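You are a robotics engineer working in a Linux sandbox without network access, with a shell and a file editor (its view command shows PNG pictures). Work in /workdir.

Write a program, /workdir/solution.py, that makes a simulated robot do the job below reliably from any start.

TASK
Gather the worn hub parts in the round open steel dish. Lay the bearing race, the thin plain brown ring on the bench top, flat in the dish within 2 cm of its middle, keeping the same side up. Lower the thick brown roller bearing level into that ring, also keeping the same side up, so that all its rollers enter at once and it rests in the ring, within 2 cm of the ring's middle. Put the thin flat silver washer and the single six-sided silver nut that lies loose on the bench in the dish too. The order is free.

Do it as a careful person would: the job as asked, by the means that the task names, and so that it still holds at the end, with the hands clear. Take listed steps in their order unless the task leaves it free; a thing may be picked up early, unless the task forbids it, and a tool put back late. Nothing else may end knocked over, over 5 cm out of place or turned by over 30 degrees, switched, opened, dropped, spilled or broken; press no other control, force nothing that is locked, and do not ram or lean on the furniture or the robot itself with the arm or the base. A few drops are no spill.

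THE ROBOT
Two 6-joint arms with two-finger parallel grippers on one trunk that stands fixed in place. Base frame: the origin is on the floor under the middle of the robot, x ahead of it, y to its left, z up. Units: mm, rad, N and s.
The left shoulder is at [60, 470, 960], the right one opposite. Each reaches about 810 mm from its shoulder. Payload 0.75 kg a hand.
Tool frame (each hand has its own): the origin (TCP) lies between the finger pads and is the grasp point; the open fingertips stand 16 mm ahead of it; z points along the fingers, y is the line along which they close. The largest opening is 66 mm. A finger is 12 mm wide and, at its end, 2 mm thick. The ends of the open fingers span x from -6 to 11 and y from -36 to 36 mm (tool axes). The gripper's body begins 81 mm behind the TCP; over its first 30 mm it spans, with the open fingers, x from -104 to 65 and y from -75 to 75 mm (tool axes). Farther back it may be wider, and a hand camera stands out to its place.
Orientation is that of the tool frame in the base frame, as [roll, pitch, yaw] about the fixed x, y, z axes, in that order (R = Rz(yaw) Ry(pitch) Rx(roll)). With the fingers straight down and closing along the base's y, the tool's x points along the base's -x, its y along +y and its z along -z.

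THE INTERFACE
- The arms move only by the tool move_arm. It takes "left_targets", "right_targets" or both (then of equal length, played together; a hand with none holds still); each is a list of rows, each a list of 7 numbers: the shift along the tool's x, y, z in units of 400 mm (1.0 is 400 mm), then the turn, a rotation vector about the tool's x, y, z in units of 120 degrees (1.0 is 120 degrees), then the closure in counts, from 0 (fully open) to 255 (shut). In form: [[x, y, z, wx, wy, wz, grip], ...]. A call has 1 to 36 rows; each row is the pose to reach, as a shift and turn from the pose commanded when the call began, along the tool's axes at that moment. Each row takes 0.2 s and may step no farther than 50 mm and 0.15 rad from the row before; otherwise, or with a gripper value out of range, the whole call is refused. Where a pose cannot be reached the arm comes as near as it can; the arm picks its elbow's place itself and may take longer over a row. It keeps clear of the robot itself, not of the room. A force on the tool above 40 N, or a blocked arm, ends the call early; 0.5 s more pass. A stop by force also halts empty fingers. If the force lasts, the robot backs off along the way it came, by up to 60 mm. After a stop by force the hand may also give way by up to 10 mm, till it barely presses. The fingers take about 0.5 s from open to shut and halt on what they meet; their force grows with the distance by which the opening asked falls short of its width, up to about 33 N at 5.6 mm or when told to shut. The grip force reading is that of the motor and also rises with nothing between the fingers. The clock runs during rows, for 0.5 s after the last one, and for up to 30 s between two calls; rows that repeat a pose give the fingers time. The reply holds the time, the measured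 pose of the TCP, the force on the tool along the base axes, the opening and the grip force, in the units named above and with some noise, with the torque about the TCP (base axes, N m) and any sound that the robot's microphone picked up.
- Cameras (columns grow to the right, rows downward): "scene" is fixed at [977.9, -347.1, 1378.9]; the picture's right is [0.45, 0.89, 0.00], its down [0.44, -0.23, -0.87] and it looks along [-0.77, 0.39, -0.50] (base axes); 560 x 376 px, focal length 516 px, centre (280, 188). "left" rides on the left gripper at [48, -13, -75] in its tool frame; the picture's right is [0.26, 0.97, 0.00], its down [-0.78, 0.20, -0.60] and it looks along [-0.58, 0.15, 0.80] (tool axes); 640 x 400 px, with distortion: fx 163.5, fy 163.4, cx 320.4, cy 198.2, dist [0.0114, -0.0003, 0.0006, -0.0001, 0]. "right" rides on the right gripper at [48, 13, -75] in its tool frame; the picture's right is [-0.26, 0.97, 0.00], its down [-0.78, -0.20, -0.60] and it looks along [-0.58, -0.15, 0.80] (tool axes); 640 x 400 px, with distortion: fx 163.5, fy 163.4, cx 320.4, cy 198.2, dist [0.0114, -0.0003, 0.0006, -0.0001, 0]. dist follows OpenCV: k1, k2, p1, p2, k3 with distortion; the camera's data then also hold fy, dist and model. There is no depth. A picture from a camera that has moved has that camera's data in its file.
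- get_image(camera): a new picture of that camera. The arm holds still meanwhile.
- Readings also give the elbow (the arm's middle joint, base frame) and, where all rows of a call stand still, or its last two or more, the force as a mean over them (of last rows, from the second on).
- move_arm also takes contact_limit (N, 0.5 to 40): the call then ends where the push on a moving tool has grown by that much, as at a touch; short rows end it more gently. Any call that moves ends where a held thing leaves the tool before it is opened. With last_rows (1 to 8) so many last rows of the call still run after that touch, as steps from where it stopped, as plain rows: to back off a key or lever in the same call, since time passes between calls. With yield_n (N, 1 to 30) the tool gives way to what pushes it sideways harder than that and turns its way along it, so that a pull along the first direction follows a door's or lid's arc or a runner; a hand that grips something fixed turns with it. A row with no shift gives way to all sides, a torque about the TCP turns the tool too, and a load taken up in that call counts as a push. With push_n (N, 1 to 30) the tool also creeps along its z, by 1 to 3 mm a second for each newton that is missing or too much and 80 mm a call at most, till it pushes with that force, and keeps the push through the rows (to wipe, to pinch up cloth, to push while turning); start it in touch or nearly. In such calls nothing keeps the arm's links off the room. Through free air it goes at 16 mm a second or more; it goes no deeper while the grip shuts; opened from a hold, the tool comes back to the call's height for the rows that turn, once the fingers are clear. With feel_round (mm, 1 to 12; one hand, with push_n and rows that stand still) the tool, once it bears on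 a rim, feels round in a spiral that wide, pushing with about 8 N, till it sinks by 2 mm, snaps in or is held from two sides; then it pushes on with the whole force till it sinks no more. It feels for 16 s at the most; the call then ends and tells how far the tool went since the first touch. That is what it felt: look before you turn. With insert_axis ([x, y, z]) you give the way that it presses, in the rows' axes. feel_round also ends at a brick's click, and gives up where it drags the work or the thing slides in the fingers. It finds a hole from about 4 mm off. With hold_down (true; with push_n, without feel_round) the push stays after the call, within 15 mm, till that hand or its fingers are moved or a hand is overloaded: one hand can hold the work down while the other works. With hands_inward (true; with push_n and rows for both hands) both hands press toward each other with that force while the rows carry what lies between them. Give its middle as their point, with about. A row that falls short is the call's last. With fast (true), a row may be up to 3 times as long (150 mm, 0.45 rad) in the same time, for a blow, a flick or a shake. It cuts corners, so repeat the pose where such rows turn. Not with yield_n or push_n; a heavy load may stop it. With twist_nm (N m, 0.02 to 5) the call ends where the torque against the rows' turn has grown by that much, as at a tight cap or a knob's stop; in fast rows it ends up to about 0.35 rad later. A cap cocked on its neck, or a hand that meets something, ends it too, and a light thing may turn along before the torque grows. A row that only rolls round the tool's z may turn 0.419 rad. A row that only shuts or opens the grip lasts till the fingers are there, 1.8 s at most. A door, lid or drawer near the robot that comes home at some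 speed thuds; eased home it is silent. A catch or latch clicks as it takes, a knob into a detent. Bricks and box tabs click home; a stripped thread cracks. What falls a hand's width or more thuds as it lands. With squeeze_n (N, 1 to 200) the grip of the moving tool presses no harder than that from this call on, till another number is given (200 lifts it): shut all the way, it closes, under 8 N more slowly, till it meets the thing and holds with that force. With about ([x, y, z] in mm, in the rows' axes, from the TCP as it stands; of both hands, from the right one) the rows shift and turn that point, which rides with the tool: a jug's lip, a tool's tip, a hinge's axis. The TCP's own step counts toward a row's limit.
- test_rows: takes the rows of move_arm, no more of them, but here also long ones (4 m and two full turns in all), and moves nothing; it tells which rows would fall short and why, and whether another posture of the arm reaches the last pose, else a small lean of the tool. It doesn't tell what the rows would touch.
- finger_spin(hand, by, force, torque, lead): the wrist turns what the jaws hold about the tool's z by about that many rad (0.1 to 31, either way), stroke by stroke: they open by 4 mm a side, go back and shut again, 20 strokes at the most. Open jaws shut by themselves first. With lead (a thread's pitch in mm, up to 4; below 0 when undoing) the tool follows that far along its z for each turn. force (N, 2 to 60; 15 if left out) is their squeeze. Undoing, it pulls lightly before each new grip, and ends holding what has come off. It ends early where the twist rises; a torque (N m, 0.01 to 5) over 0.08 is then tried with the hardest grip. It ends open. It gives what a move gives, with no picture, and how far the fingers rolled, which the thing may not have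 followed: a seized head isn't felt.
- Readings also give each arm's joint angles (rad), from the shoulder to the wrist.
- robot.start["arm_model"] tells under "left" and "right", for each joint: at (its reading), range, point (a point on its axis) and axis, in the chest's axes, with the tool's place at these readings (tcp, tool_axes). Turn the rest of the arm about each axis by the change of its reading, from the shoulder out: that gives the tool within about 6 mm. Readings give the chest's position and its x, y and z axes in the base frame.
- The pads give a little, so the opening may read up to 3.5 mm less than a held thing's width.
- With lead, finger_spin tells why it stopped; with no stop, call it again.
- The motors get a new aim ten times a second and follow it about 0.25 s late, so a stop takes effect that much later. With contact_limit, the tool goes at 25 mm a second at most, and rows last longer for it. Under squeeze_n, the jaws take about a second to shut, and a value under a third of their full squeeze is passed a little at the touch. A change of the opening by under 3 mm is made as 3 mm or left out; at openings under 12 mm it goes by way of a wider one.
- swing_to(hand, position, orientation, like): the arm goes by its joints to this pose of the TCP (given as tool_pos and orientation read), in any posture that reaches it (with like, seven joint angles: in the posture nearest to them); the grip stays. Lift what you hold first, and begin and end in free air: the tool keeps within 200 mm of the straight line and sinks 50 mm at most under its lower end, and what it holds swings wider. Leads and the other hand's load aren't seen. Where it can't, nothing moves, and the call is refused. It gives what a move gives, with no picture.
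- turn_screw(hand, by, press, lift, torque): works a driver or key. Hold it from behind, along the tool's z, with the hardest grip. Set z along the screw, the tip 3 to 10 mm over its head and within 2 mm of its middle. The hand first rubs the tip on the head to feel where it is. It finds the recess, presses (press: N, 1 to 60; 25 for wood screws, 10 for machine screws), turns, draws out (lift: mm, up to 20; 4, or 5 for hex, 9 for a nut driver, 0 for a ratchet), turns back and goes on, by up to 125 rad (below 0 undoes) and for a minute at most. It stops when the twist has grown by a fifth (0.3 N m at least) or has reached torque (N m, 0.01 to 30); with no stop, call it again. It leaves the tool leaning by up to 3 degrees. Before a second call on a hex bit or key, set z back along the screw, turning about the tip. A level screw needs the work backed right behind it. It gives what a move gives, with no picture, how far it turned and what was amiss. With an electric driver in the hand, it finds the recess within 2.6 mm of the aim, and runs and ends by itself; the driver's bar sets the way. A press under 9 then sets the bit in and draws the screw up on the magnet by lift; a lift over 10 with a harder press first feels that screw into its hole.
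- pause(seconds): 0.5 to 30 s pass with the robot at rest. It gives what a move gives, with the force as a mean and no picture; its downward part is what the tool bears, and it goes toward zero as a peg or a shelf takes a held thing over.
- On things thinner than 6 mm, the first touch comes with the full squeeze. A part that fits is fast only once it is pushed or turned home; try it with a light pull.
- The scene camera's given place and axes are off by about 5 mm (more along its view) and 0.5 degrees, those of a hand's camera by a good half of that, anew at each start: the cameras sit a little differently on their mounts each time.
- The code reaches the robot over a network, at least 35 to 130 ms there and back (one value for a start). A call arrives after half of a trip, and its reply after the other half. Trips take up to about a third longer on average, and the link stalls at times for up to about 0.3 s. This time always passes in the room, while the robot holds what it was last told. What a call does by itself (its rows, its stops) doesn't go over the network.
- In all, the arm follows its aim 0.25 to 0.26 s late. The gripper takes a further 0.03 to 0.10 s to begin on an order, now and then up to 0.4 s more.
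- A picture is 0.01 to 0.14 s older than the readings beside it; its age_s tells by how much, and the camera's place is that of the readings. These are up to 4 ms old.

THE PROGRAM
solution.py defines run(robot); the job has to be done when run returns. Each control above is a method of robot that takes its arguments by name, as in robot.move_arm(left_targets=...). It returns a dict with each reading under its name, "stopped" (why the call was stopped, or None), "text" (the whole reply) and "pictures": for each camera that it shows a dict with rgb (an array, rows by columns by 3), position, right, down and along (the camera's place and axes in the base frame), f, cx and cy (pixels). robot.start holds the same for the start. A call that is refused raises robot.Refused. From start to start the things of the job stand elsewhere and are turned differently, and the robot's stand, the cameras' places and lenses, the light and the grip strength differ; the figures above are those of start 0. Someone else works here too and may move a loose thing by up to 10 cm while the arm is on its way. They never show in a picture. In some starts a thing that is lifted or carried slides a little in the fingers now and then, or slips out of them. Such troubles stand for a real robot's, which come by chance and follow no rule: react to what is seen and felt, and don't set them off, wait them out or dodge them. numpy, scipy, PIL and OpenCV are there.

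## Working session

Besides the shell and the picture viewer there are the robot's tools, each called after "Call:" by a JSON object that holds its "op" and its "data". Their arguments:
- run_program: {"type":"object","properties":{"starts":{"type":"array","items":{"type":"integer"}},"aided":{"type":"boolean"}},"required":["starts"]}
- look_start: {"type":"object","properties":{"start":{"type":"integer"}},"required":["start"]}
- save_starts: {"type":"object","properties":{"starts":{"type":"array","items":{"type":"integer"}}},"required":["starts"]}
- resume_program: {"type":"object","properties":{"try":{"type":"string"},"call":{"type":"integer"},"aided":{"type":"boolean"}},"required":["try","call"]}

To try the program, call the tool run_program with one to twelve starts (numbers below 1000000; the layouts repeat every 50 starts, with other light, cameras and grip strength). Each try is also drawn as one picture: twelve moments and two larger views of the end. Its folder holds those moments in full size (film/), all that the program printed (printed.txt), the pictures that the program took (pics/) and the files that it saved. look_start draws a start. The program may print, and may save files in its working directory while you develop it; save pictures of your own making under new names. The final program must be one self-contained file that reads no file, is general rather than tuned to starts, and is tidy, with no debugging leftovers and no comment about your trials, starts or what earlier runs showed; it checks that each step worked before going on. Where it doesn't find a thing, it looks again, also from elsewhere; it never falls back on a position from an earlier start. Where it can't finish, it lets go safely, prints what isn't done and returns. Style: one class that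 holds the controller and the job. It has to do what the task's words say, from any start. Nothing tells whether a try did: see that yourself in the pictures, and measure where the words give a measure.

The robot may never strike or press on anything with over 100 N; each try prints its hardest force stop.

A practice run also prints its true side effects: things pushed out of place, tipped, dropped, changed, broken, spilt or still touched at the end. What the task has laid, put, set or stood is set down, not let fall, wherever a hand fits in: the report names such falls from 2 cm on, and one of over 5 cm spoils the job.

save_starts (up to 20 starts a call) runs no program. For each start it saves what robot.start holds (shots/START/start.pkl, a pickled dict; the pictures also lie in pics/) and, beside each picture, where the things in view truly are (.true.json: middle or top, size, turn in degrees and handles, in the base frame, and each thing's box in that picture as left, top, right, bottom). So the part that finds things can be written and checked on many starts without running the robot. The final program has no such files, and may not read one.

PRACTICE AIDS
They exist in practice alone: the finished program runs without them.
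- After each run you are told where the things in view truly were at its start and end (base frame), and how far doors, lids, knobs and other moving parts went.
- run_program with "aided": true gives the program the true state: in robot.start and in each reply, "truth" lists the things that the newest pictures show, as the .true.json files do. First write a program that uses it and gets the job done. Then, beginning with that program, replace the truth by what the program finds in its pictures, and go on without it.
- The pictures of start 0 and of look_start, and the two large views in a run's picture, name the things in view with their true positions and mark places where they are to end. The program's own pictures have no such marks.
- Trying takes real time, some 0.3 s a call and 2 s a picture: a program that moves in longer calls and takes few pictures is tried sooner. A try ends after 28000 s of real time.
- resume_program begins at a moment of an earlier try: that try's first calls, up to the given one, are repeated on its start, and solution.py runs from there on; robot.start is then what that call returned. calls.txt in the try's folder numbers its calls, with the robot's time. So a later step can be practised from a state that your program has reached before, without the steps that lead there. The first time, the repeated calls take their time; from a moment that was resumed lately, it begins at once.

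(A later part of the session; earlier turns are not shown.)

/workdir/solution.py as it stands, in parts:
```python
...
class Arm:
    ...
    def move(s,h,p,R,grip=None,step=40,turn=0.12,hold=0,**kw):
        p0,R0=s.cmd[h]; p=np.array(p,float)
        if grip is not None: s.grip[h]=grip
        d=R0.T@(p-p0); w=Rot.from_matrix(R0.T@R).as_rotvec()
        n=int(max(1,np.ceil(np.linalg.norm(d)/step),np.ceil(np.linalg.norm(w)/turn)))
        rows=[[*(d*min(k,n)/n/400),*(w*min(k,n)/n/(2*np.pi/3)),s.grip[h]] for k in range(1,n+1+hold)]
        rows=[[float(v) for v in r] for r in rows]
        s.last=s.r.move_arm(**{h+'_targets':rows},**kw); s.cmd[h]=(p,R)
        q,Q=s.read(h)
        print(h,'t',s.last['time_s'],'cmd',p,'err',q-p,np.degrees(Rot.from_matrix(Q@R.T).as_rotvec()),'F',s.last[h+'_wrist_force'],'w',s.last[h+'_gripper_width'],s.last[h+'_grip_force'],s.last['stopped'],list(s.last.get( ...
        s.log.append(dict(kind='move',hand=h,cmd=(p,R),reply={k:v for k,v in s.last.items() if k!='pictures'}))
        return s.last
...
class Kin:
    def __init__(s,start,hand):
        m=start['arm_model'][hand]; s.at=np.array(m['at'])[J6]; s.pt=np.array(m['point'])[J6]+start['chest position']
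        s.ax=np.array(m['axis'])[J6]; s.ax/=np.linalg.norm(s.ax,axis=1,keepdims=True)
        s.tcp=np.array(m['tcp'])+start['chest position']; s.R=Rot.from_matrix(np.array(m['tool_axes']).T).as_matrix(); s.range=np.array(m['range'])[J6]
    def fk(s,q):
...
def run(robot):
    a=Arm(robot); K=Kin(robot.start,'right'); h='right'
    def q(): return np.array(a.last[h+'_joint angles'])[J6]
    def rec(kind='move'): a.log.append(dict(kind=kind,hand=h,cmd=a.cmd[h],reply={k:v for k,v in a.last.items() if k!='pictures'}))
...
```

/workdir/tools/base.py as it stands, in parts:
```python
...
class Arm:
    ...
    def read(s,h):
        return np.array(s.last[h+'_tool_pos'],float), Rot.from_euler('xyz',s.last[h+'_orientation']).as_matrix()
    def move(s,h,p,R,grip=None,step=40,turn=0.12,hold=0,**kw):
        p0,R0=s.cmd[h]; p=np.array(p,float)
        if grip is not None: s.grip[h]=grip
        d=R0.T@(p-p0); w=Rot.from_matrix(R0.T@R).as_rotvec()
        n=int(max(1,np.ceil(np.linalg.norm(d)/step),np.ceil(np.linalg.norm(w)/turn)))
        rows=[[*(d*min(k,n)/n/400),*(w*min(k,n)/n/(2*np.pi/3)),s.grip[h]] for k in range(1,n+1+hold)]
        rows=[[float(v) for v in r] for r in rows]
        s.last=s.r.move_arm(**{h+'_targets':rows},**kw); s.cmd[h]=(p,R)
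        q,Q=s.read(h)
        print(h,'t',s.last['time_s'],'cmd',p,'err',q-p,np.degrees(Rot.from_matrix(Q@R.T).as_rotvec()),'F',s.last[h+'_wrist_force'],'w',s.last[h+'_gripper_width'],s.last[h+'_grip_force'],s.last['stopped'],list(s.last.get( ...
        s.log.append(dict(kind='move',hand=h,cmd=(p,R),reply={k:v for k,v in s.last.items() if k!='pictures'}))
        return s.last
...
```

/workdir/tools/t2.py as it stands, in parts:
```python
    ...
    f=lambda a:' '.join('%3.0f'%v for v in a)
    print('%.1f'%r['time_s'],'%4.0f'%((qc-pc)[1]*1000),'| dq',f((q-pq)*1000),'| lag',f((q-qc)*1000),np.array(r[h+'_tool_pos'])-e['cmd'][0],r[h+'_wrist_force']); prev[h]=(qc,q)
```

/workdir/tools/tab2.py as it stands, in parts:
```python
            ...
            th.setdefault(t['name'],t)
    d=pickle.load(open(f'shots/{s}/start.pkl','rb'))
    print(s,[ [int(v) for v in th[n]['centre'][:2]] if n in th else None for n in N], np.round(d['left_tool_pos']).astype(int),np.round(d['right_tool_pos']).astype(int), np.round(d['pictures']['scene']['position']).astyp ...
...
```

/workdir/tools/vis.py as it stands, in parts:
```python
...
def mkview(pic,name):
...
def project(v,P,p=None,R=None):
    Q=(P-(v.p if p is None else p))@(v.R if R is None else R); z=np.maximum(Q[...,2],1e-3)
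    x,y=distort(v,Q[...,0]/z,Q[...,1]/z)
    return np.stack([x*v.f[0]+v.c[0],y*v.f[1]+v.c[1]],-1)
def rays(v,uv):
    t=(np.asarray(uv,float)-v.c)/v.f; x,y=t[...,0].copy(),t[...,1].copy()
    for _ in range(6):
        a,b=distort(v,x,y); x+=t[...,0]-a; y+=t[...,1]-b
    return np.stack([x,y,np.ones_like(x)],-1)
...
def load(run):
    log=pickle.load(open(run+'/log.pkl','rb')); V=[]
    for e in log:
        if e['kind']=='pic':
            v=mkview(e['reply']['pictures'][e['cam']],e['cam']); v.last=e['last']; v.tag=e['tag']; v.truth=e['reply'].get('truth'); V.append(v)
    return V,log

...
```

View /workdir/view/m.png

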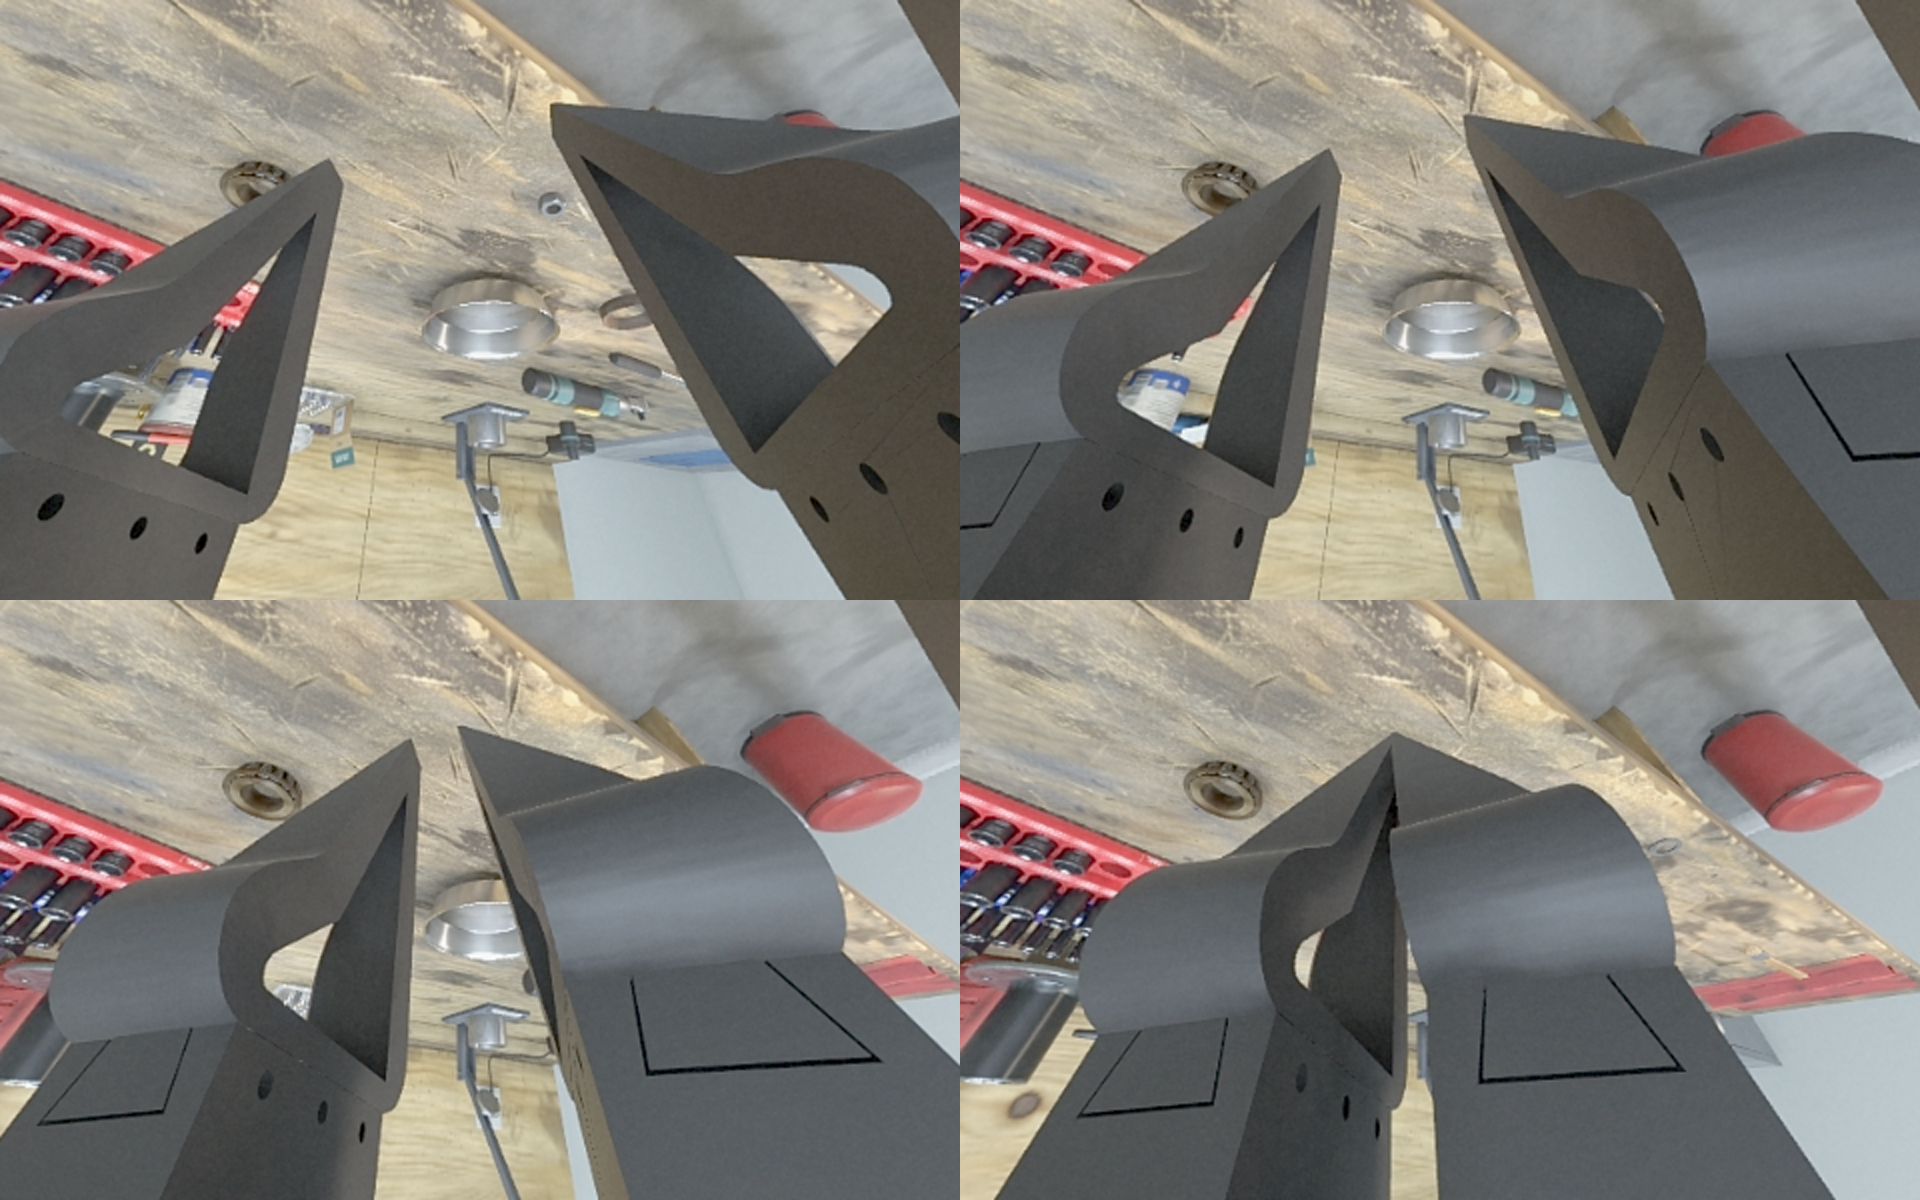

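```bash
cd /workdir; cat > tools/t3.py <<'E'
import sys; sys.path.insert(0,'tools')
from vis import *
from scipy.ndimage import map_coordinates
def toolview(pic,reply,h):
    v=mkview(pic,h); Rt=Rot.from_euler('xyz',reply[h+'_orientation']).as_matrix()
    v.p=Rt.T@(v.p0-reply[h+'_tool_pos']); v.R=Rt.T@v.R0; v.w=reply[h+'_gripper_width']; return v
S=[]
for s in range(30):
    d=pickle.load(open(f'shots/{s}/start.pkl','rb'))
    for h in ('left','right'): S.append([toolview(d['pictures'][h],d,h)])
for h in (0,1):
    print(np.mean([g[0].p for g in S[h::2]],0),np.std([g[0].p for g in S[h::2]],0)); print(repr(np.round(Rot.from_matrix([g[0].R for g in S[h::2]]).mean().as_matrix(),5).tolist()))
log=pickle.load(open('runs/004_start4/log.pkl','rb'))
G=[toolview(e['reply']['pictures']['right'],e['last'],'right') for e in log if e['kind']=='pic']
def tri(obs):
    A=np.zeros((3,3));b=np.zeros(3)
    for k,sgn,(x,y) in obs:
        v=G[k]; d=v.R@rays(v,np.array([[100+(x%960)/2-.25,100+(y%600)/2-.25]]))[0]; d/=np.linalg.norm(d); p=v.p-[0,sgn*v.w/2,0]
        M=np.eye(3)-np.outer(d,d); A+=M;b+=M@p
    return np.linalg.solve(A,b)
print('A-',tri([(0,-1,(330,160)),(2,-1,(1329,150)),(4,-1,(412,740))]))
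print('A+',tri([(0,1,(553,104)),(2,1,(1466,116)),(4,1,(460,727))]))
print('B-',tri([(0,-1,(342,185)),(2,-1,(1340,177)),(4,-1,(419,767))]))
print('B+',tri([(0,1,(552,137)),(2,1,(1466,145)),(4,1,(460,757))]))
print('D-',tri([(0,-1,(248,492)),(2,-1,(1274,486)),(4,-1,(385,1080))]))
print('D+',tri([(0,1,(755,452)),(2,1,(1615,457))]))
print('base-',tri([(0,-1,(240,523)),(2,-1,(1268,518)),(4,-1,(383,1112))]))
print('F+',tri([(2,1,(1700,155)),(4,1,(635,780)),(6,1,(1525,795))]))
print('F-',tri([(2,-1,(1115,285)),(4,-1,(222,863)),(6,-1,(1222,858))]))
print('bulge-',tri([(2,-1,(1085,440)),(4,-1,(235,1022)),(6,-1,(1275,1012))]))
print('bulgeout-',tri([(4,-1,(65,1042)),(6,-1,(1098,1033))]))
print('bulgeout+',tri([(4,1,(843,953)),(6,1,(1675,965))]))
E
python3 tools/t3.py
```

```text
[ 48.19 -12.76 -74.36] [0.32 0.33 0.19]
[[0.25574, -0.77564, -0.57704], [0.96674, 0.20539, 0.15238], [0.00033, -0.59682, 0.80237]]
[ 48.15  12.8  -74.96] [0.47 0.49 0.14]
[[-0.25617, -0.77564, -0.57686], [0.96663, -0.20555, -0.15287], [-0.0, -0.59677, 0.80241]]
A- [ 7.4   0.57 10.99]
A+ [ 7.46  1.09 11.69]
B- [-2.69 -0.32 11.99]
B+ [ 0.33 -0.68  7.46]
D- [-19.57  -7.7  -58.96]
D+ [-18.37   8.03 -58.92]
base- [-20.57  -7.9  -62.73]
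F+ [ 19.71  22.29 -41.42]
F- [ 16.96 -24.72 -39.18]
bulge- [ 18.21  -7.08 -63.02]
bulgeout- [ 24.09 -18.2  -65.24]
bulgeout+ [ 21.84  24.67 -64.38]
```

```bash
cd /workdir; cat > tools/t4.py <<'E'
import sys; sys.path.insert(0,'tools')
from vis import *
from scipy.ndimage import map_coordinates
from scipy.optimize import minimize
from scipy.sparse import lil_matrix
def toolview(pic,reply,h):
    v=mkview(pic,h); Rt=Rot.from_euler('xyz',reply[h+'_orientation']).as_matrix()
    s=1 if h=='right' else -1
    v.p=np.array([48.2,12.8*s,-74.8]); v.R=Rot.from_matrix(np.array([[-0.256*s,-0.7756,-0.577],[0.9667,-0.2055*s,-0.1526*s],[0,-0.5968,0.8024]])).as_matrix(); v.w=reply[h+'_gripper_width']
    v.g=cv2.GaussianBlur(np.sqrt(v.rgb.astype(np.float32).mean(2)),(0,0),0.7); return v
S=[]
for s in range(30):
    d=pickle.load(open(f'shots/{s}/start.pkl','rb'))
    for h in ('left','right'): S.append([toolview(d['pictures'][h],d,h)])
for s in (3,4):
    log=pickle.load(open(f'runs/004_start{s}/log.pkl','rb'))
    S[2*s+1]+=[toolview(e['reply']['pictures']['right'],e['last'],'right') for e in log if e['kind']=='pic'][:3]
# model: A(x,z) thickness t, B(x,z), C(x,y at z=-30), F(x,y at z=-20)
m0=np.array([6,14,1.0,-5,14,-15,4.0,14,17.])
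def edges(m,w):
    A=np.array([m[0],0,m[1]]);A2=A+[0,m[2],0];B=np.array([m[3],0,m[4]]);C=np.array([m[5],m[6],-30]);F=np.array([m[7],m[8],-20])
    out=[]
    for s in(-1,1):
        for P,Q,ts in((F,A2,np.linspace(0,0.9,12)),(A,B,np.linspace(0.25,0.8,6)),(B,C,np.linspace(0.1,1,12))):
            for t in ts:
                X=P+(Q-P)*t; Y=X+(Q-P)*0.01
                out.append([(X+[0,w/2,0])*[1,s,1],(Y+[0,w/2,0])*[1,s,1],[s,0,0]])
    return np.array(out)
def proj(v,m,d):
    E=edges(m,v.w); p=v.p+d[:3]; R=v.R@Rot.from_rotvec(d[3:]).as_matrix()
    a=project(v,E[:,0],p,R); t=project(v,E[:,1],p,R)-a; t/=np.linalg.norm(t,axis=1,keepdims=True)
    n=np.column_stack([t[:,1],-t[:,0]])*-E[:,2,:1]
    return a,n
def samp(v,a): return map_coordinates(v.g,[a[...,1],a[...,0]],order=1)
D=np.zeros((60,6)); m=m0
for k,g in enumerate(S):
    best=(-1e9,None)
    def sc(d,e): 
        return sum(np.clip(samp(v,a+e*n)-samp(v,a-e*n),-1,3).sum() for v in g for a,n in [proj(v,m,np.r_[d,0,0,0])])
    x=np.zeros(3)
    for e in (6,3,1.5): x=minimize(lambda d:-sc(d,e),x,method='Nelder-Mead',options=dict(initial_simplex=x+np.vstack([np.zeros(3),np.eye(3)*e/2]),xatol=.1,fatol=.1)).x
    D[k,:3]=x
for rng in (5,4,2.5,2):
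    obs=[]
    for k,g in enumerate(S):
        for v in g:
            a,n=proj(v,m,D[k]); ts=np.arange(-rng,rng+.01,0.1); P=a[:,None]+n[:,None]*ts[None,:,None]
            r=samp(v,P+0.7*n[:,None])-samp(v,P-0.7*n[:,None]); i=r.argmax(1); w=(r.max(1)>0.5)&(i>0)&(i<len(ts)-1)
            obs.append((k,v,P[np.arange(len(i)),i],w*1.0))
    def res(x):
        m=x[:9];D=x[9:].reshape(-1,6); out=[]
        for k,v,P,w in obs:
            a,n=proj(v,m,D[k]); r=((P-a)*n).sum(1)*w/0.25; out.append(np.sign(r)*np.sqrt(4*np.log1p(r*r/4)))
        return np.concatenate(out+[(D/[2,2,2,.004,.004,.004]).ravel()])
    sp=lil_matrix((len(obs)*60+360,369))
    for i,(k,*_) in enumerate(obs): sp[i*60:i*60+60,:9]=1; sp[i*60:i*60+60,9+6*k:15+6*k]=1
    for i in range(360): sp[len(obs)*60+i,9+i]=1
    r=least_squares(res,np.r_[m,D.ravel()],jac_sparsity=sp,x_scale=np.r_[np.ones(9),np.tile([1,1,1,.01,.01,.01],60)],max_nfev=15); m=r.x[:9];D=r.x[9:].reshape(-1,6)
    print(m,np.sqrt(np.mean(r.fun**2)),D[0::2].mean(0),D[1::2].mean(0),D.std(0)*[1,1,1,57,57,57])
print(np.abs(D).max(0)); print(D[[1,7,9]])
pickle.dump((m,D),open('tools/fingerfit.pkl','wb'))
ims=[]
for k in range(12):
    v=S[k][0]; im=cv2.resize(v.rgb[130:230,220:420,::-1],None,fx=3,fy=3,interpolation=cv2.INTER_CUBIC)
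    a,n=proj(v,m,D[k])
    for x,y in a: cv2.circle(im,(int((x-220+.5)*3),int((y-130+.5)*3)),1,(0,0,255),-1)
    ims.append(im)
cv2.imwrite('view/m.png',np.vstack([np.hstack(ims[i:i+3]) for i in range(0,12,3)]))
E
time python3 tools/t4.py
```

```text
[  7.88  15.48   2.99  -1.52  15.31 -17.61   4.41  15.55  17.08] 0.9359260510289046 [-0.27  0.49 -0.41  0.    0.   -0.  ] [ 0.26 -0.08  0.41 -0.   -0.    0.  ] [2.27 1.56 2.94 0.16 0.15 0.16]
[  7.95  15.5    3.01  -1.52  15.47 -17.58   4.4   15.5   17.32] 0.8507693437159471 [-0.27  0.51 -0.49 -0.   -0.   -0.  ] [ 0.27 -0.09  0.48 -0.   -0.    0.  ] [2.25 1.57 2.95 0.15 0.13 0.16]
[  7.96  15.5    2.95  -1.52  15.48 -17.6    4.41  15.52  17.28] 0.779931413731318 [-0.28  0.5  -0.49  0.    0.   -0.  ] [ 0.27 -0.09  0.48 -0.   -0.    0.  ] [2.24 1.57 2.96 0.16 0.13 0.16]
[  7.97  15.51   2.94  -1.53  15.47 -17.61   4.41  15.49  17.37] 0.7636030135388776 [-0.27  0.5  -0.48 -0.    0.   -0.  ] [ 0.27 -0.09  0.48 -0.   -0.    0.  ] [2.25 1.57 2.96 0.15 0.13 0.16]
[5.38 4.99 9.02 0.01 0.01 0.01]
[[-1.24  0.42 -0.01  0.   -0.   -0.  ]
 [-0.07 -0.46  1.05  0.   -0.   -0.  ]
 [-0.01 -0.2   2.78  0.   -0.    0.  ]]
real	0m48.560s
user	0m43.451s
sys	0m0.399s
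```

View /workdir/view/m.png

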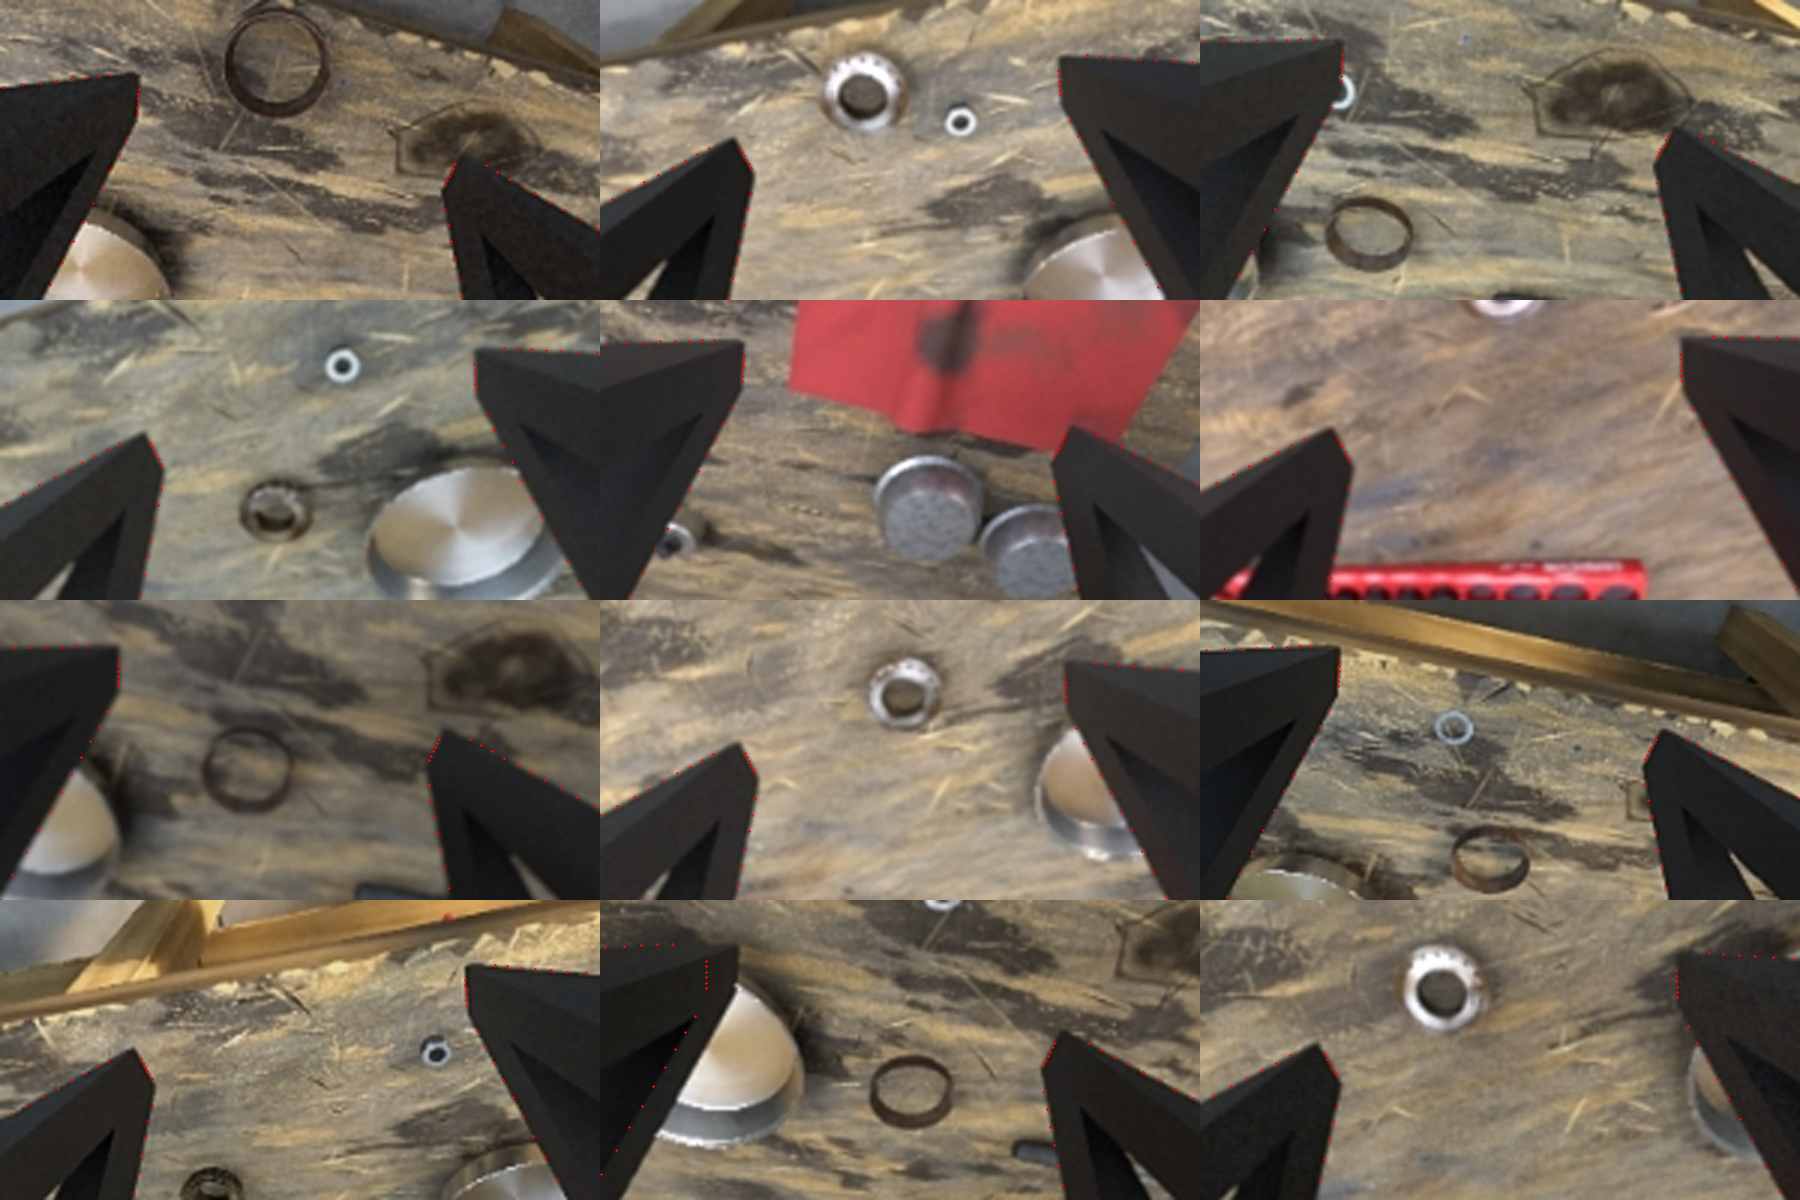

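```bash
cd /workdir; cat > core.py <<'E'
"""Gather the bearing race, the roller bearing, the washer and the nut in the steel dish."""
from types import SimpleNamespace

import cv2
import numpy as np
from scipy.ndimage import map_coordinates
from scipy.optimize import minimize
from scipy.spatial.transform import Rotation

HANDS = ("right", "left")
SIDE = {"right": -1, "left": 1}
UP = np.array([0.0, 0.0, 1.0])
BENCH = 900.0
MAP_CORNER, MAP_SHAPE = np.array([200.0, -600.0]), (520, 1200)

# Arm: the joints that move, and by how much each trails its aim (rad) when it turns up or down.
JOINTS = [0, 1, 3, 4, 5, 6]
LAG_RISING = np.array([-2.5, 6.0, 2.0, -3.0, -3.0, -3.0]) / 1000
LAG_FALLING = np.array([2.5, 42.0, 10.0, 3.5, 5.0, 2.0]) / 1000
OPEN = 66.0

# Outline of a finger as (x, distance out from its pad, z) in the tool frame.
TIP_BACK, TIP_FRONT = np.array([8.0, 0.0, 15.5]), np.array([-1.5, 0.0, 15.5])
FINGER_EDGES = (((15.5, 17.4, -20.0), (8.7, 4.4, 12.0), 14),
                ((5.6, 0.0, 15.5), (0.4, 0.0, 15.5), 8),
                ((-3.1, 0.4, 11.0), (-17.6, 4.4, -30.0), 14))
FINGER_HULL = np.array([[8, 0, 15.5], [-1.5, 0, 15.5], [8, 3, 15.5], [-1.5, 3, 15.5],
                        [20, 25, -41], [25, 26, -58], [25, 26, -66], [24, 5, -60],
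                        [-22, 7, -63], [-22, 25, -63]], float)


def turn(vector):
    return Rotation.from_rotvec(vector).as_matrix()


def turn_of(matrix):
    return Rotation.from_matrix(matrix).as_rotvec()


def cross_matrices(vectors):
    return np.cross(np.eye(3), vectors[:, None, :])


def leaning(heading, lean):
    """Tool axes with the fingers leaning from straight down toward a heading, closing level."""
    ahead = np.array([np.cos(heading), np.sin(heading), 0.0])
    z = ahead * np.sin(lean) - UP * np.cos(lean)
    y = np.cross(UP, ahead)
    return np.column_stack([np.cross(y, z), y, z])


def on_finger(points, side, width):
    return (np.asarray(points, float) + [0, width / 2, 0]) * [1, side, 1]


def plane_grid(corner, shape, step, z):
    x, y = np.meshgrid(*(c + step * np.arange(n) for c, n in zip(corner, shape)), indexing="ij")
    return np.dstack([x, y, np.full_like(x, z)]).astype(np.float32)


def pixels(view, local):
    """Pixel of each point given in the camera's own axes."""
    depth = np.maximum(local[..., 2], 1e-3)
    x, y = np.clip(local[..., 0] / depth, -9, 9), np.clip(local[..., 1] / depth, -9, 9)
    k1, k2, p1, p2, k3 = view.dist
    r2 = np.minimum(x * x + y * y, 8)
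    gain = 1 + r2 * (k1 + r2 * (k2 + r2 * k3))
    u = x * gain + 2 * p1 * x * y + p2 * (r2 + 2 * x * x)
    v = y * gain + p1 * (r2 + 2 * y * y) + 2 * p2 * x * y
    return np.stack([u * view.fx + view.cx, v * view.fy + view.cy], -1)


def project(view, points):
    return pixels(view, (points - view.p.astype(points.dtype)) @ view.R.astype(points.dtype))


def fineness(uv):
    """Picture pixels per grid step along the coarser direction."""
    a, b = np.gradient(uv, axis=0), np.gradient(uv, axis=1)
    area = np.abs(a[..., 0] * b[..., 1] - a[..., 1] * b[..., 0])
    return area / (np.sqrt((a * a + b * b).sum(2)) + 1e-6)


def masked_blur(image, weight, sigma):
    return (cv2.GaussianBlur(image * weight, (0, 0), sigma)
            / (cv2.GaussianBlur(weight, (0, 0), sigma) + 1e-4))


def flatten(view):
    """Store the view's picture of the bench grain as seen from above, 1 mm a pixel."""
    uv = project(view, plane_grid(MAP_CORNER, MAP_SHAPE, 1.0, BENCH))
    fine = fineness(uv)
    valid = (cv2.remap(view.mask, uv, None, cv2.INTER_NEAREST) > 0) & (fine > 0.2)
    weight = valid.astype(np.float32)
    grey = np.log(view.rgb.mean(2, dtype=np.float32) + 12)
    if valid.any() and np.median(fine[valid]) > 1:
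        grey = cv2.GaussianBlur(grey, (0, 0), 0.8)
    top = cv2.remap(grey, uv, None, cv2.INTER_CUBIC)
    grain = (masked_blur(top, weight, 0.9) - masked_blur(top, weight, 4)) * weight
    view.grain = grain / np.sqrt(cv2.GaussianBlur(grain ** 2, (0, 0), 4) + 0.015 ** 2)
    view.valid = valid.astype(np.uint8)
    view.detail = (np.minimum(fine, 1) * weight)[::8, ::8]
    view.flat_pose = view.p.copy(), view.R.copy()


def peak_offset(around):
    """Sub-pixel offset of the summit in a 3 x 3 block, or None where it is no clear summit."""
    n = around.astype(float)
    mixed = (n[2, 2] + n[0, 0] - n[0, 2] - n[2, 0]) / 4
    bend = -np.array([[n[2, 1] + n[0, 1] - 2 * n[1, 1], mixed],
                      [mixed, n[1, 2] + n[1, 0] - 2 * n[1, 1]]])
    if np.linalg.det(bend) < 1e-7:
        return None
    offset = np.linalg.solve(bend, [(n[2, 1] - n[0, 1]) / 2, (n[1, 2] - n[1, 0]) / 2])
    return offset if np.abs(offset).max() <= 1 else None


def link_views(view, other, coarse):
    """Sight lines of two views that meet at the same spots of the bench, or None."""
    half, reach, step, least, slack = (16, 36, 16, 0.3, 3.0) if coarse else (11, 4, 11, 0.45, 1.2)
    box = np.ones((2 * half + 1, 2 * half + 1), np.uint8)
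    usable = cv2.erode(view.valid, box, borderValue=0)
    usable &= other.valid if coarse else cv2.erode(other.valid, box, borderValue=0)
    padded, span, pairs = np.pad(other.grain, reach), half + 2 * reach + 1, []
    for i, j in np.argwhere(usable[::step, ::step]) * step:
        patch = view.grain[i - half:i + half + 1, j - half:j + half + 1]
        score = cv2.matchTemplate(padded[i - half:i + span, j - half:j + span], patch,
                                  cv2.TM_CCOEFF_NORMED)
        _, best, _, (c, r) = cv2.minMaxLoc(score)
        if best > least and 0 < min(r, c) and max(r, c) < 2 * reach:
            offset = peak_offset(score[r - 1:r + 2, c - 1:c + 2])
            if offset is not None:
                pairs.append([i, j, i + r - reach + offset[0], j + c - reach + offset[1]])
    if len(pairs) < 10:
        return None
    pairs = np.array(pairs)
    _, agree = cv2.findHomography(pairs[:, :2], pairs[:, 2:], cv2.RANSAC, slack, maxIters=3000)
    if agree is None or agree.sum() < 10:
        return None
    ends = []
    for v, cells in zip((view, other), np.hsplit(pairs[agree[:, 0] > 0], 2)):
        spots = np.column_stack([MAP_CORNER + cells, np.full(len(cells), BENCH)])
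        rays = (spots - v.flat_pose[0]) @ v.flat_pose[1]
        ends.append((v, rays / np.linalg.norm(rays, axis=1, keepdims=True)))
    return sorted(ends, key=lambda end: (end[0].p[2] - BENCH) / end[0].fx)


def link_terms(link):
    """Misses of a link's sight lines, their weights and their slopes by both views' poses."""
    (a, rays_a), (b, rays_b) = link
    down = rays_a @ a.R.T
    length = (BENCH - a.p[2]) / down[:, 2]
    toward = a.p + down * length[:, None] - b.p
    distance = np.linalg.norm(toward, axis=1)
    toward /= distance[:, None]
    seen = rays_b @ b.R.T
    along_bench = np.eye(3) - down[:, :, None] / down[:, 2, None, None] * UP
    across = (np.eye(3) - toward[:, :, None] * toward[:, None, :]) / distance[:, None, None]
    swing = -length[:, None, None] * along_bench @ cross_matrices(down)
    slopes = ((a, across @ np.concatenate([along_bench, swing], 2)),
              (b, np.concatenate([-across, cross_matrices(seen)], 2)))
    miss = toward - seen
    noise = np.maximum(0.35 / b.fx, 0.25 / distance) ** 2
    excess = (miss ** 2).sum(1) / noise
    return miss, 1 / noise / (1 + excess / max(1.0, 3 * np.median(excess))), slopes


def adjust(views, links, rounds=6):
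    """Shift and turn the views so that all links agree, as near to their readings as may be."""
    slot = {id(v): slice(6 * k, 6 * k + 6) for k, v in enumerate(views)}
    same_camera = np.array([[a.camera == b.camera for b in views] for a in views])
    shared = np.concatenate([v.shared_doubt for v in views])
    own = np.concatenate([v.own_doubt for v in views])
    trust = np.linalg.inv(np.kron(same_camera, np.eye(6)) * np.outer(shared, shared)
                          + np.diag(own ** 2))
    for _ in range(rounds):
        off = np.concatenate([np.r_[v.p - v.guess[0], turn_of(v.R @ v.guess[1].T)] for v in views])
        normal, pull = trust.copy(), trust @ off
        for link in links:
            miss, weight, slopes = link_terms(link)
            slopes = [(slot[id(v)], slope) for v, slope in slopes if id(v) in slot]
            for row, slope in slopes:
                weighted = (slope * weight[:, None, None]).reshape(-1, 6).T
                pull[row] += weighted @ miss.ravel()
                for column, other in slopes:
                    normal[row, column] += weighted @ other.reshape(-1, 6)
        for v, step in zip(views, -np.linalg.solve(normal, pull).reshape(-1, 6)):
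            v.p, v.R = v.p + step[:3], turn(step[3:]) @ v.R


def fit_mount(views, place, axes):
    """Where the camera sits in the tool frame, from the open fingers' outline in its pictures."""
    grey = np.mean([np.sqrt(v.rgb.mean(2)) for v in views], 0)
    grey = cv2.GaussianBlur(grey, (0, 0), 0.7)
    points, onward, sides = [], [], []
    for side in (-1, 1):
        for first, last, count in FINGER_EDGES:
            edge = on_finger(np.linspace(first, last, count), side, views[0].width)
            points.append(edge)
            onward.append(edge + 0.01 * (edge[-1] - edge[0]))
            sides += [side] * count
    points, onward = np.vstack(points), np.vstack(onward)

    def contrast(shifts, gap):
        at = place + np.atleast_2d(shifts)[:, None]
        uv = pixels(views[0], (points - at) @ axes)
        along = pixels(views[0], (onward - at) @ axes) - uv
        out = along[..., ::-1] * [-1, 1] * np.array(sides)[:, None]
        out *= gap / np.linalg.norm(out, axis=-1, keepdims=True)
        outside, inside = (map_coordinates(grey, (uv + o).T[::-1], order=1) for o in (out, -out))
        return np.clip(outside - inside, -1, 4).mean(0)

    steps = np.arange(-10, 10.1, 1.0)
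    shifts = np.stack(np.meshgrid(steps, steps, steps), -1).reshape(-1, 3)
    shift = shifts[contrast(shifts, 2.0).argmax()]
    simplex = shift + np.vstack([np.zeros(3), 0.7 * np.eye(3)])
    return place + minimize(lambda s: -contrast(s, 0.8)[0], shift, method="Nelder-Mead",
                            options={"initial_simplex": simplex, "xatol": 0.03}).x


def forward(arm, angles):
    """Tool place, tool axes and Jacobian at these joint angles."""
    R, t, axes, pivots = np.eye(3), np.zeros(3), [], []
    for axis, pivot, step in zip(arm.axes, arm.pivots, turn(arm.axes * (angles - arm.zero)[:, None])):
        axes.append(R @ axis)
        pivots.append(R @ pivot + t)
        t, R = t + R @ (pivot - step @ pivot), R @ step
    p = R @ arm.tcp + t
    return p, R @ arm.tool_axes, np.vstack([np.cross(axes, p - np.array(pivots)).T, np.array(axes).T])


def inverse(arm, p, R, angles):
    """Joint angles near the given ones that bring the tool to this pose, or nearest to it."""
    scale = np.array([1, 1, 1, 200, 200, 200.0])
    for _ in range(40):
        now, axes, jacobian = forward(arm, angles)
        jacobian = jacobian * scale[:, None]
        miss = np.r_[p - now, turn_of(R @ axes.T)] * scale
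        step = np.linalg.solve(jacobian.T @ jacobian + 25 * np.eye(6), jacobian.T @ miss)
        angles = np.clip(angles + step / max(1, np.abs(step).max() / 0.2), *arm.limits)
        if np.abs(step).max() < 2e-5:
            break
    return angles


class Gatherer:
    """The controller and the job."""

    def __init__(self, robot):
        self.robot = robot
        self.reply = robot.start
        self.keys = []
        self.arms = {hand: self.describe_arm(hand) for hand in HANDS}

    # ---- moving ----

    def describe_arm(self, hand):
        start = self.robot.start
        model, chest = start["arm_model"][hand], np.array(start["chest position"])
        axes, pivots = np.array(model["axis"])[JOINTS], np.array(model["point"])[JOINTS] + chest
        limits = np.array(model["range"])[JOINTS].T.copy()
        limits[0, 2] = 0.4
        arm = SimpleNamespace(
            zero=np.array(model["at"])[JOINTS], limits=limits, pivots=pivots,
            axes=axes / np.linalg.norm(axes, axis=1, keepdims=True),
            tcp=np.array(model["tcp"]) + chest, tool_axes=turn(turn_of(np.array(model["tool_axes"]).T)),
            shoulder=pivots[1], hand_length=np.linalg.norm(model["tcp"] + chest - pivots[4]),
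            lags=np.array([LAG_RISING, LAG_FALLING]), closure=0,
            shift=np.zeros(3), twist=np.eye(3), calibrated=False)
        arm.aim = arm.zero - arm.lags.mean(0)
        p, R = self.reading(hand)
        picture = start["pictures"][hand]
        camera_axes = np.column_stack([picture[k] for k in ("right", "down", "along")])
        arm.mount = R.T @ (picture["position"] - p), turn(turn_of(R.T @ camera_axes))
        return arm

    def reading(self, hand):
        return (np.array(self.reply[hand + "_tool_pos"], float),
                Rotation.from_euler("xyz", self.reply[hand + "_orientation"]).as_matrix())

    def pose(self, hand):
        """The tool's true pose: its reading, set right by what its camera last saw."""
        arm, (p, R) = self.arms[hand], self.reading(hand)
        return p + arm.shift, R @ arm.twist

    def angles(self, hand):
        coarse = np.array(self.reply[hand + "_joint angles"])[JOINTS]
        return inverse(self.arms[hand], *self.reading(hand), coarse)

    def width(self, hand):
        return self.reply[hand + "_gripper_width"]

    def play(self, hand, aims, **options):
        """Run through these joint aims; False if the robot stopped on the way."""
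        arm = self.arms[hand]
        for first in range(0, len(aims), 36):
            chunk, rows = aims[first:first + 36], []
            p0, R0, _ = forward(arm, arm.aim)
            for aim in chunk:
                p, R, _ = forward(arm, aim)
                row = [*(R0.T @ (p - p0) / 400), *(turn_of(R0.T @ R) / np.radians(120))]
                rows.append([float(value) for value in row] + [arm.closure])
            self.reply = self.robot.move_arm(**{hand + "_targets": rows}, **options)
            arm.aim = chunk[-1]
            if self.reply["stopped"]:
                arm.aim = self.angles(hand) - arm.lags.mean(0)
                return False
        return True

    def follow(self, hand, poses, step=20.0, free=True, **options):
        """Move through true poses on straight lines, aiming each joint past its friction."""
        arm, (p0, R0) = self.arms[hand], self.pose(hand)
        angles = start = self.angles(hand)
        lag, anchor, way, aims = start - arm.aim, start, np.zeros(6), []
        goal = lag.copy()
        for p1, R1 in poses:
            swing = turn_of(R0.T @ R1)
            count = int(max(np.linalg.norm(p1 - p0) / step, np.linalg.norm(swing) / 0.1)) + 1
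            for share in np.arange(1, count + 1) / count:
                R = R0 @ turn(swing * share) @ arm.twist.T
                angles = inverse(arm, p0 + (p1 - p0) * share - arm.shift, R, angles)
                moving = np.abs(angles - anchor) > 0.0015
                way = np.where(moving, np.sign(angles - anchor), way)
                anchor = np.where(moving, angles, anchor)
                goal = np.where(way > 0, np.minimum(goal, arm.lags[0]),
                                np.where(way < 0, np.maximum(goal, arm.lags[1]), goal))
                lag = lag + np.clip(goal - lag, -0.02, 0.02)
                aims.append(angles - lag)
            p0, R0 = p1, R1
        while np.abs(goal - lag).max() > 1e-6:
            lag = lag + np.clip(goal - lag, -0.02, 0.02)
            aims.append(angles - lag)
        done = self.play(hand, aims + aims[-1:], **options)
        if done and free:
            now = self.angles(hand)
            for side, moved in enumerate((way > 0, way < 0)):
                moved &= np.abs(now - start) > 0.004
                arm.lags[side] += 0.5 * moved * (now - arm.aim - arm.lags[side])
        return done

    def settle(self, hand, p, R, across=1.0, upright=2.0, tries=5):
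        """Move to a true pose in free air and correct until the readings agree."""
        for _ in range(tries):
            self.follow(hand, [(p, R)], step=12.0)
            now, axes = self.pose(hand)
            if (np.linalg.norm((now - p)[:2]) < across and abs(now[2] - p[2]) < upright
                    and np.linalg.norm(turn_of(R.T @ axes)) < 0.012):
                return True
        return False

    def set_fingers(self, hand, width, **options):
        arm = self.arms[hand]
        arm.closure = int(round(255 * (1 - np.clip(width / OPEN, 0, 1))))
        self.play(hand, [arm.aim] * 3, **options)

    # ---- seeing ----

    def snap(self, camera):
        """Take a picture and give it as a view at the pose that the readings suggest."""
        picture = self.robot.get_image(camera=camera)["pictures"][camera]
        R = turn(turn_of(np.column_stack([picture[k] for k in ("right", "down", "along")])))
        view = SimpleNamespace(
            camera=camera, rgb=picture["rgb"], p=np.array(picture["position"], float), R=R,
            fx=picture["f"], fy=picture.get("fy", picture["f"]),
            cx=picture["cx"] - 0.5, cy=picture["cy"] - 0.5,
            dist=[float(k) for k in picture.get("dist", [0] * 5)],
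            mask=np.full(picture["rgb"].shape[:2], 255, np.uint8),
            shared_doubt=np.repeat([6.0, 0.01], 3), own_doubt=np.repeat([0.1, 1e-4], 3))
        if camera in HANDS:
            arm = self.arms[camera]
            place, axes = arm.mount
            view.width = self.width(camera)
            view.tool = self.reading(camera)[0], R @ axes.T
            tool_axes = view.tool[1] @ arm.twist
            view.p, view.R = view.tool[0] + arm.shift + tool_axes @ place, tool_axes @ axes
            view.shared_doubt = np.repeat([0.0, 0.0] if arm.calibrated else [6.0, 0.07], 3)
            view.own_doubt = np.repeat([1.5, 0.012], 3)
            self.mask_fingers(view, 4 if arm.calibrated else 12)
        view.guess = view.p.copy(), view.R.copy()
        return view

    def mask_fingers(self, view, margin):
        place, axes = self.arms[view.camera].mount
        view.mask[:] = 255
        for side in (-1, 1):
            outline = pixels(view, (on_finger(FINGER_HULL, side, view.width) - place) @ axes)
            cv2.fillConvexPoly(view.mask, cv2.convexHull(outline.round().astype(np.int32)), 0)
        view.mask[int(view.cy + view.fy * 0.7):] = 0
        view.mask = cv2.erode(view.mask, np.ones((2 * margin + 1, 2 * margin + 1), np.uint8))

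    def register(self, view):
        """Fix the view's true pose by the bench grain that earlier views show too."""
        links = []
        for coarse in (True, False, False):
            flatten(view)
            overlap = [(np.minimum(view.detail, key.detail) ** 2).sum() for key in self.keys]
            nearest = [self.keys[k] for k in np.argsort(overlap)[::-1][:3 if coarse else 4]]
            links = [link for link in (link_views(view, key, coarse) for key in nearest) if link]
            if links:
                adjust([view], links)
        view.support = sum(len(link[0][1]) for link in links)
        if not links:
            view.p, view.R = view.guess
        return links

    def learn_pose(self, view):
        arm = self.arms[view.camera]
        place, axes = arm.mount
        tool_axes = view.R @ axes.T
        arm.shift = view.p - tool_axes @ place - view.tool[0]
        arm.twist = view.tool[1].T @ tool_axes

    def look(self, hand):
        view = self.snap(hand)
        self.register(view)
        self.learn_pose(view)
        if view.support > 80:
            self.keys.append(view)
        return view

    def survey(self):
        """Picture the bench from above with both hands; gives the views."""
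        views = [self.snap("scene")]
        for hand in HANDS:
            side = SIDE[hand]
            for x, z, lean in ((330, 1110, 3), (420, 1105, 12), (480, 1085, 26)):
                R = leaning(np.radians(-15 * side), np.radians(lean))
                self.follow(hand, [(np.array([x, 190.0 * side, z]), R)], step=28.0)
                views.append(self.snap(hand))
            self.park(hand)
        links, self.keys = [], views[:1]
        flatten(views[0])
        for hand in HANDS:
            arm, own = self.arms[hand], [v for v in views if v.camera == hand]
            place, axes = arm.mount
            arm.mount = fit_mount(own, place, axes), axes
            for view in own:
                view.p = view.p + view.R @ axes.T @ (arm.mount[0] - place)
                view.guess = view.p.copy(), view.R.copy()
                self.mask_fingers(view, 4)
                links += self.register(view)
                self.keys.append(view)
        adjust(views, links)
        for view in views:
            flatten(view)
            if view.camera in HANDS:
                self.learn_pose(view)
                self.arms[view.camera].calibrated = True
        return views

    def park(self, hand):
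        p, R = self.pose(hand)
        home = np.array([330.0, 400.0 * SIDE[hand], 1100.0])
        self.follow(hand, [(home, leaning(np.radians(-15 * SIDE[hand]), 0.1))], step=28.0)
E
cat > devlog.py <<'E'


import pickle, time
np.set_printoptions(precision=1, suppress=True, linewidth=200)
VIEWS = []
def slim(v):
    return {k: x for k, x in vars(v).items() if k not in ('grain', 'valid', 'detail')}
def truth(robot_reply, name):
    for t in robot_reply.get('truth', []):
        if t['name'] == name: return np.array(t['centre'])
class Spy:
    def __init__(s, robot): s.r = robot; s.start = robot.start; s.Refused = robot.Refused; s.truth = {t['name']: t for t in robot.start.get('truth', [])}; s.n = 0
    def __getattr__(s, name):
        def call(**kw):
            r = getattr(s.r, name)(**kw); s.n += 1
            for t in r.get('truth', []): s.truth[t['name']] = t
            if r['stopped']: print('   STOP', s.n, name, r['stopped'])
            for k in r:
                if 'sound' in k or 'heard' in k: print('   SOUND', s.n, k, r[k])
            return r
        return call
_snap = Gatherer.snap
def snap(self, camera):
    v = _snap(self, camera); v.call = self.robot.n; v.truth = {k: dict(t) for k, t in self.robot.truth.items()}; VIEWS.append(v); return v
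Gatherer.snap = snap
_follow = Gatherer.follow
def follow(self, hand, poses, *a, **kw):
    r = _follow(self, hand, poses, *a, **kw); p, R = self.pose(hand); arm = self.arms[hand]
    print('  %3d t%.0f' % (self.robot.n, self.reply['time_s']), hand[0], 'to', poses[-1][0], 'err', p - poses[-1][0], np.degrees(turn_of(R @ poses[-1][1].T)), 'el %.2f' % self.angles(hand)[2], 'F', np.round(self.reply[hand + '_wrist_force']).astype(int), 'w', self.width(hand), self.reply[hand + '_grip_force'], 'lag', np.round(1000 * arm.lags[:, 1:3].T).astype(int).tolist())
    return r
Gatherer.follow = follow
_look = Gatherer.look
def look(self, hand, *a, **kw):
    t = time.process_time(); v = _look(self, hand, *a, **kw); arm = self.arms[hand]
    print('  %3d look' % self.robot.n, hand[0], 'sup', v.support, 'shift', arm.shift, 'twist', np.degrees(turn_of(arm.twist)), 'cpu %.1f' % (time.process_time() - t)); return v
Gatherer.look = look
def dump():
    pickle.dump([slim(v) for v in VIEWS], open('views.pkl', 'wb'))
E
cat > exp4.py <<'E'
def run(robot):
    g = Gatherer(Spy(robot)); rng = np.random.default_rng(int(abs(robot.start['left_tool_pos'][1]) * 10))
    try:
        for v in g.survey():
            v.tag = 'survey'; print(v.camera, getattr(v, 'support', 0), v.p - v.guess[0], np.degrees(turn_of(v.R @ v.guess[1].T)))
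        print([g.arms[h].mount[0] for h in HANDS])
        last = None
        for name in ['used outer wheel bearing', 'large hex nut', 'flat washer', 'parts dish', 'worn bearing race']:
            c = np.array(g.robot.truth[name]['centre'])
            hand = min(HANDS, key=lambda h: np.linalg.norm(c - g.arms[h].shoulder))
            if last and last != hand: g.park(last)
            last = hand
            d = (c - g.arms[hand].shoulder)[:2]; r = np.linalg.norm(d)
            lean = np.radians(max(rng.uniform(0, 40), (r - 500) / 4.6)); R = leaning(np.arctan2(d[1], d[0]), lean)
            for k, back in enumerate((100, 45)):
                c = np.array(g.robot.truth[name]['centre'])
                p = np.array([c[0], c[1], 965. if 'dish' in name else 922.]) - R[:, 2] * back
                if k == 0:
                    now, R0 = g.pose(hand); top = max(p[2], 1010)
                    g.follow(hand, [(np.r_[now[:2] - 0.3 * R0[:2, 2] * 100, max(now[2], 1010)], R0), (np.r_[p[:2], top], R)], step=25.)
                g.settle(hand, p, R)
                v = g.look(hand); v.tag = name
            g.follow(hand, [(p - R[:, 2] * 60, R)])
        v = g.snap('scene'); v.p, v.R = g.keys[0].p, g.keys[0].R; v.tag = 'end'
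    finally:
        dump()
E
cat core.py devlog.py exp4.py > solution.py
```

```text
(no output)
```

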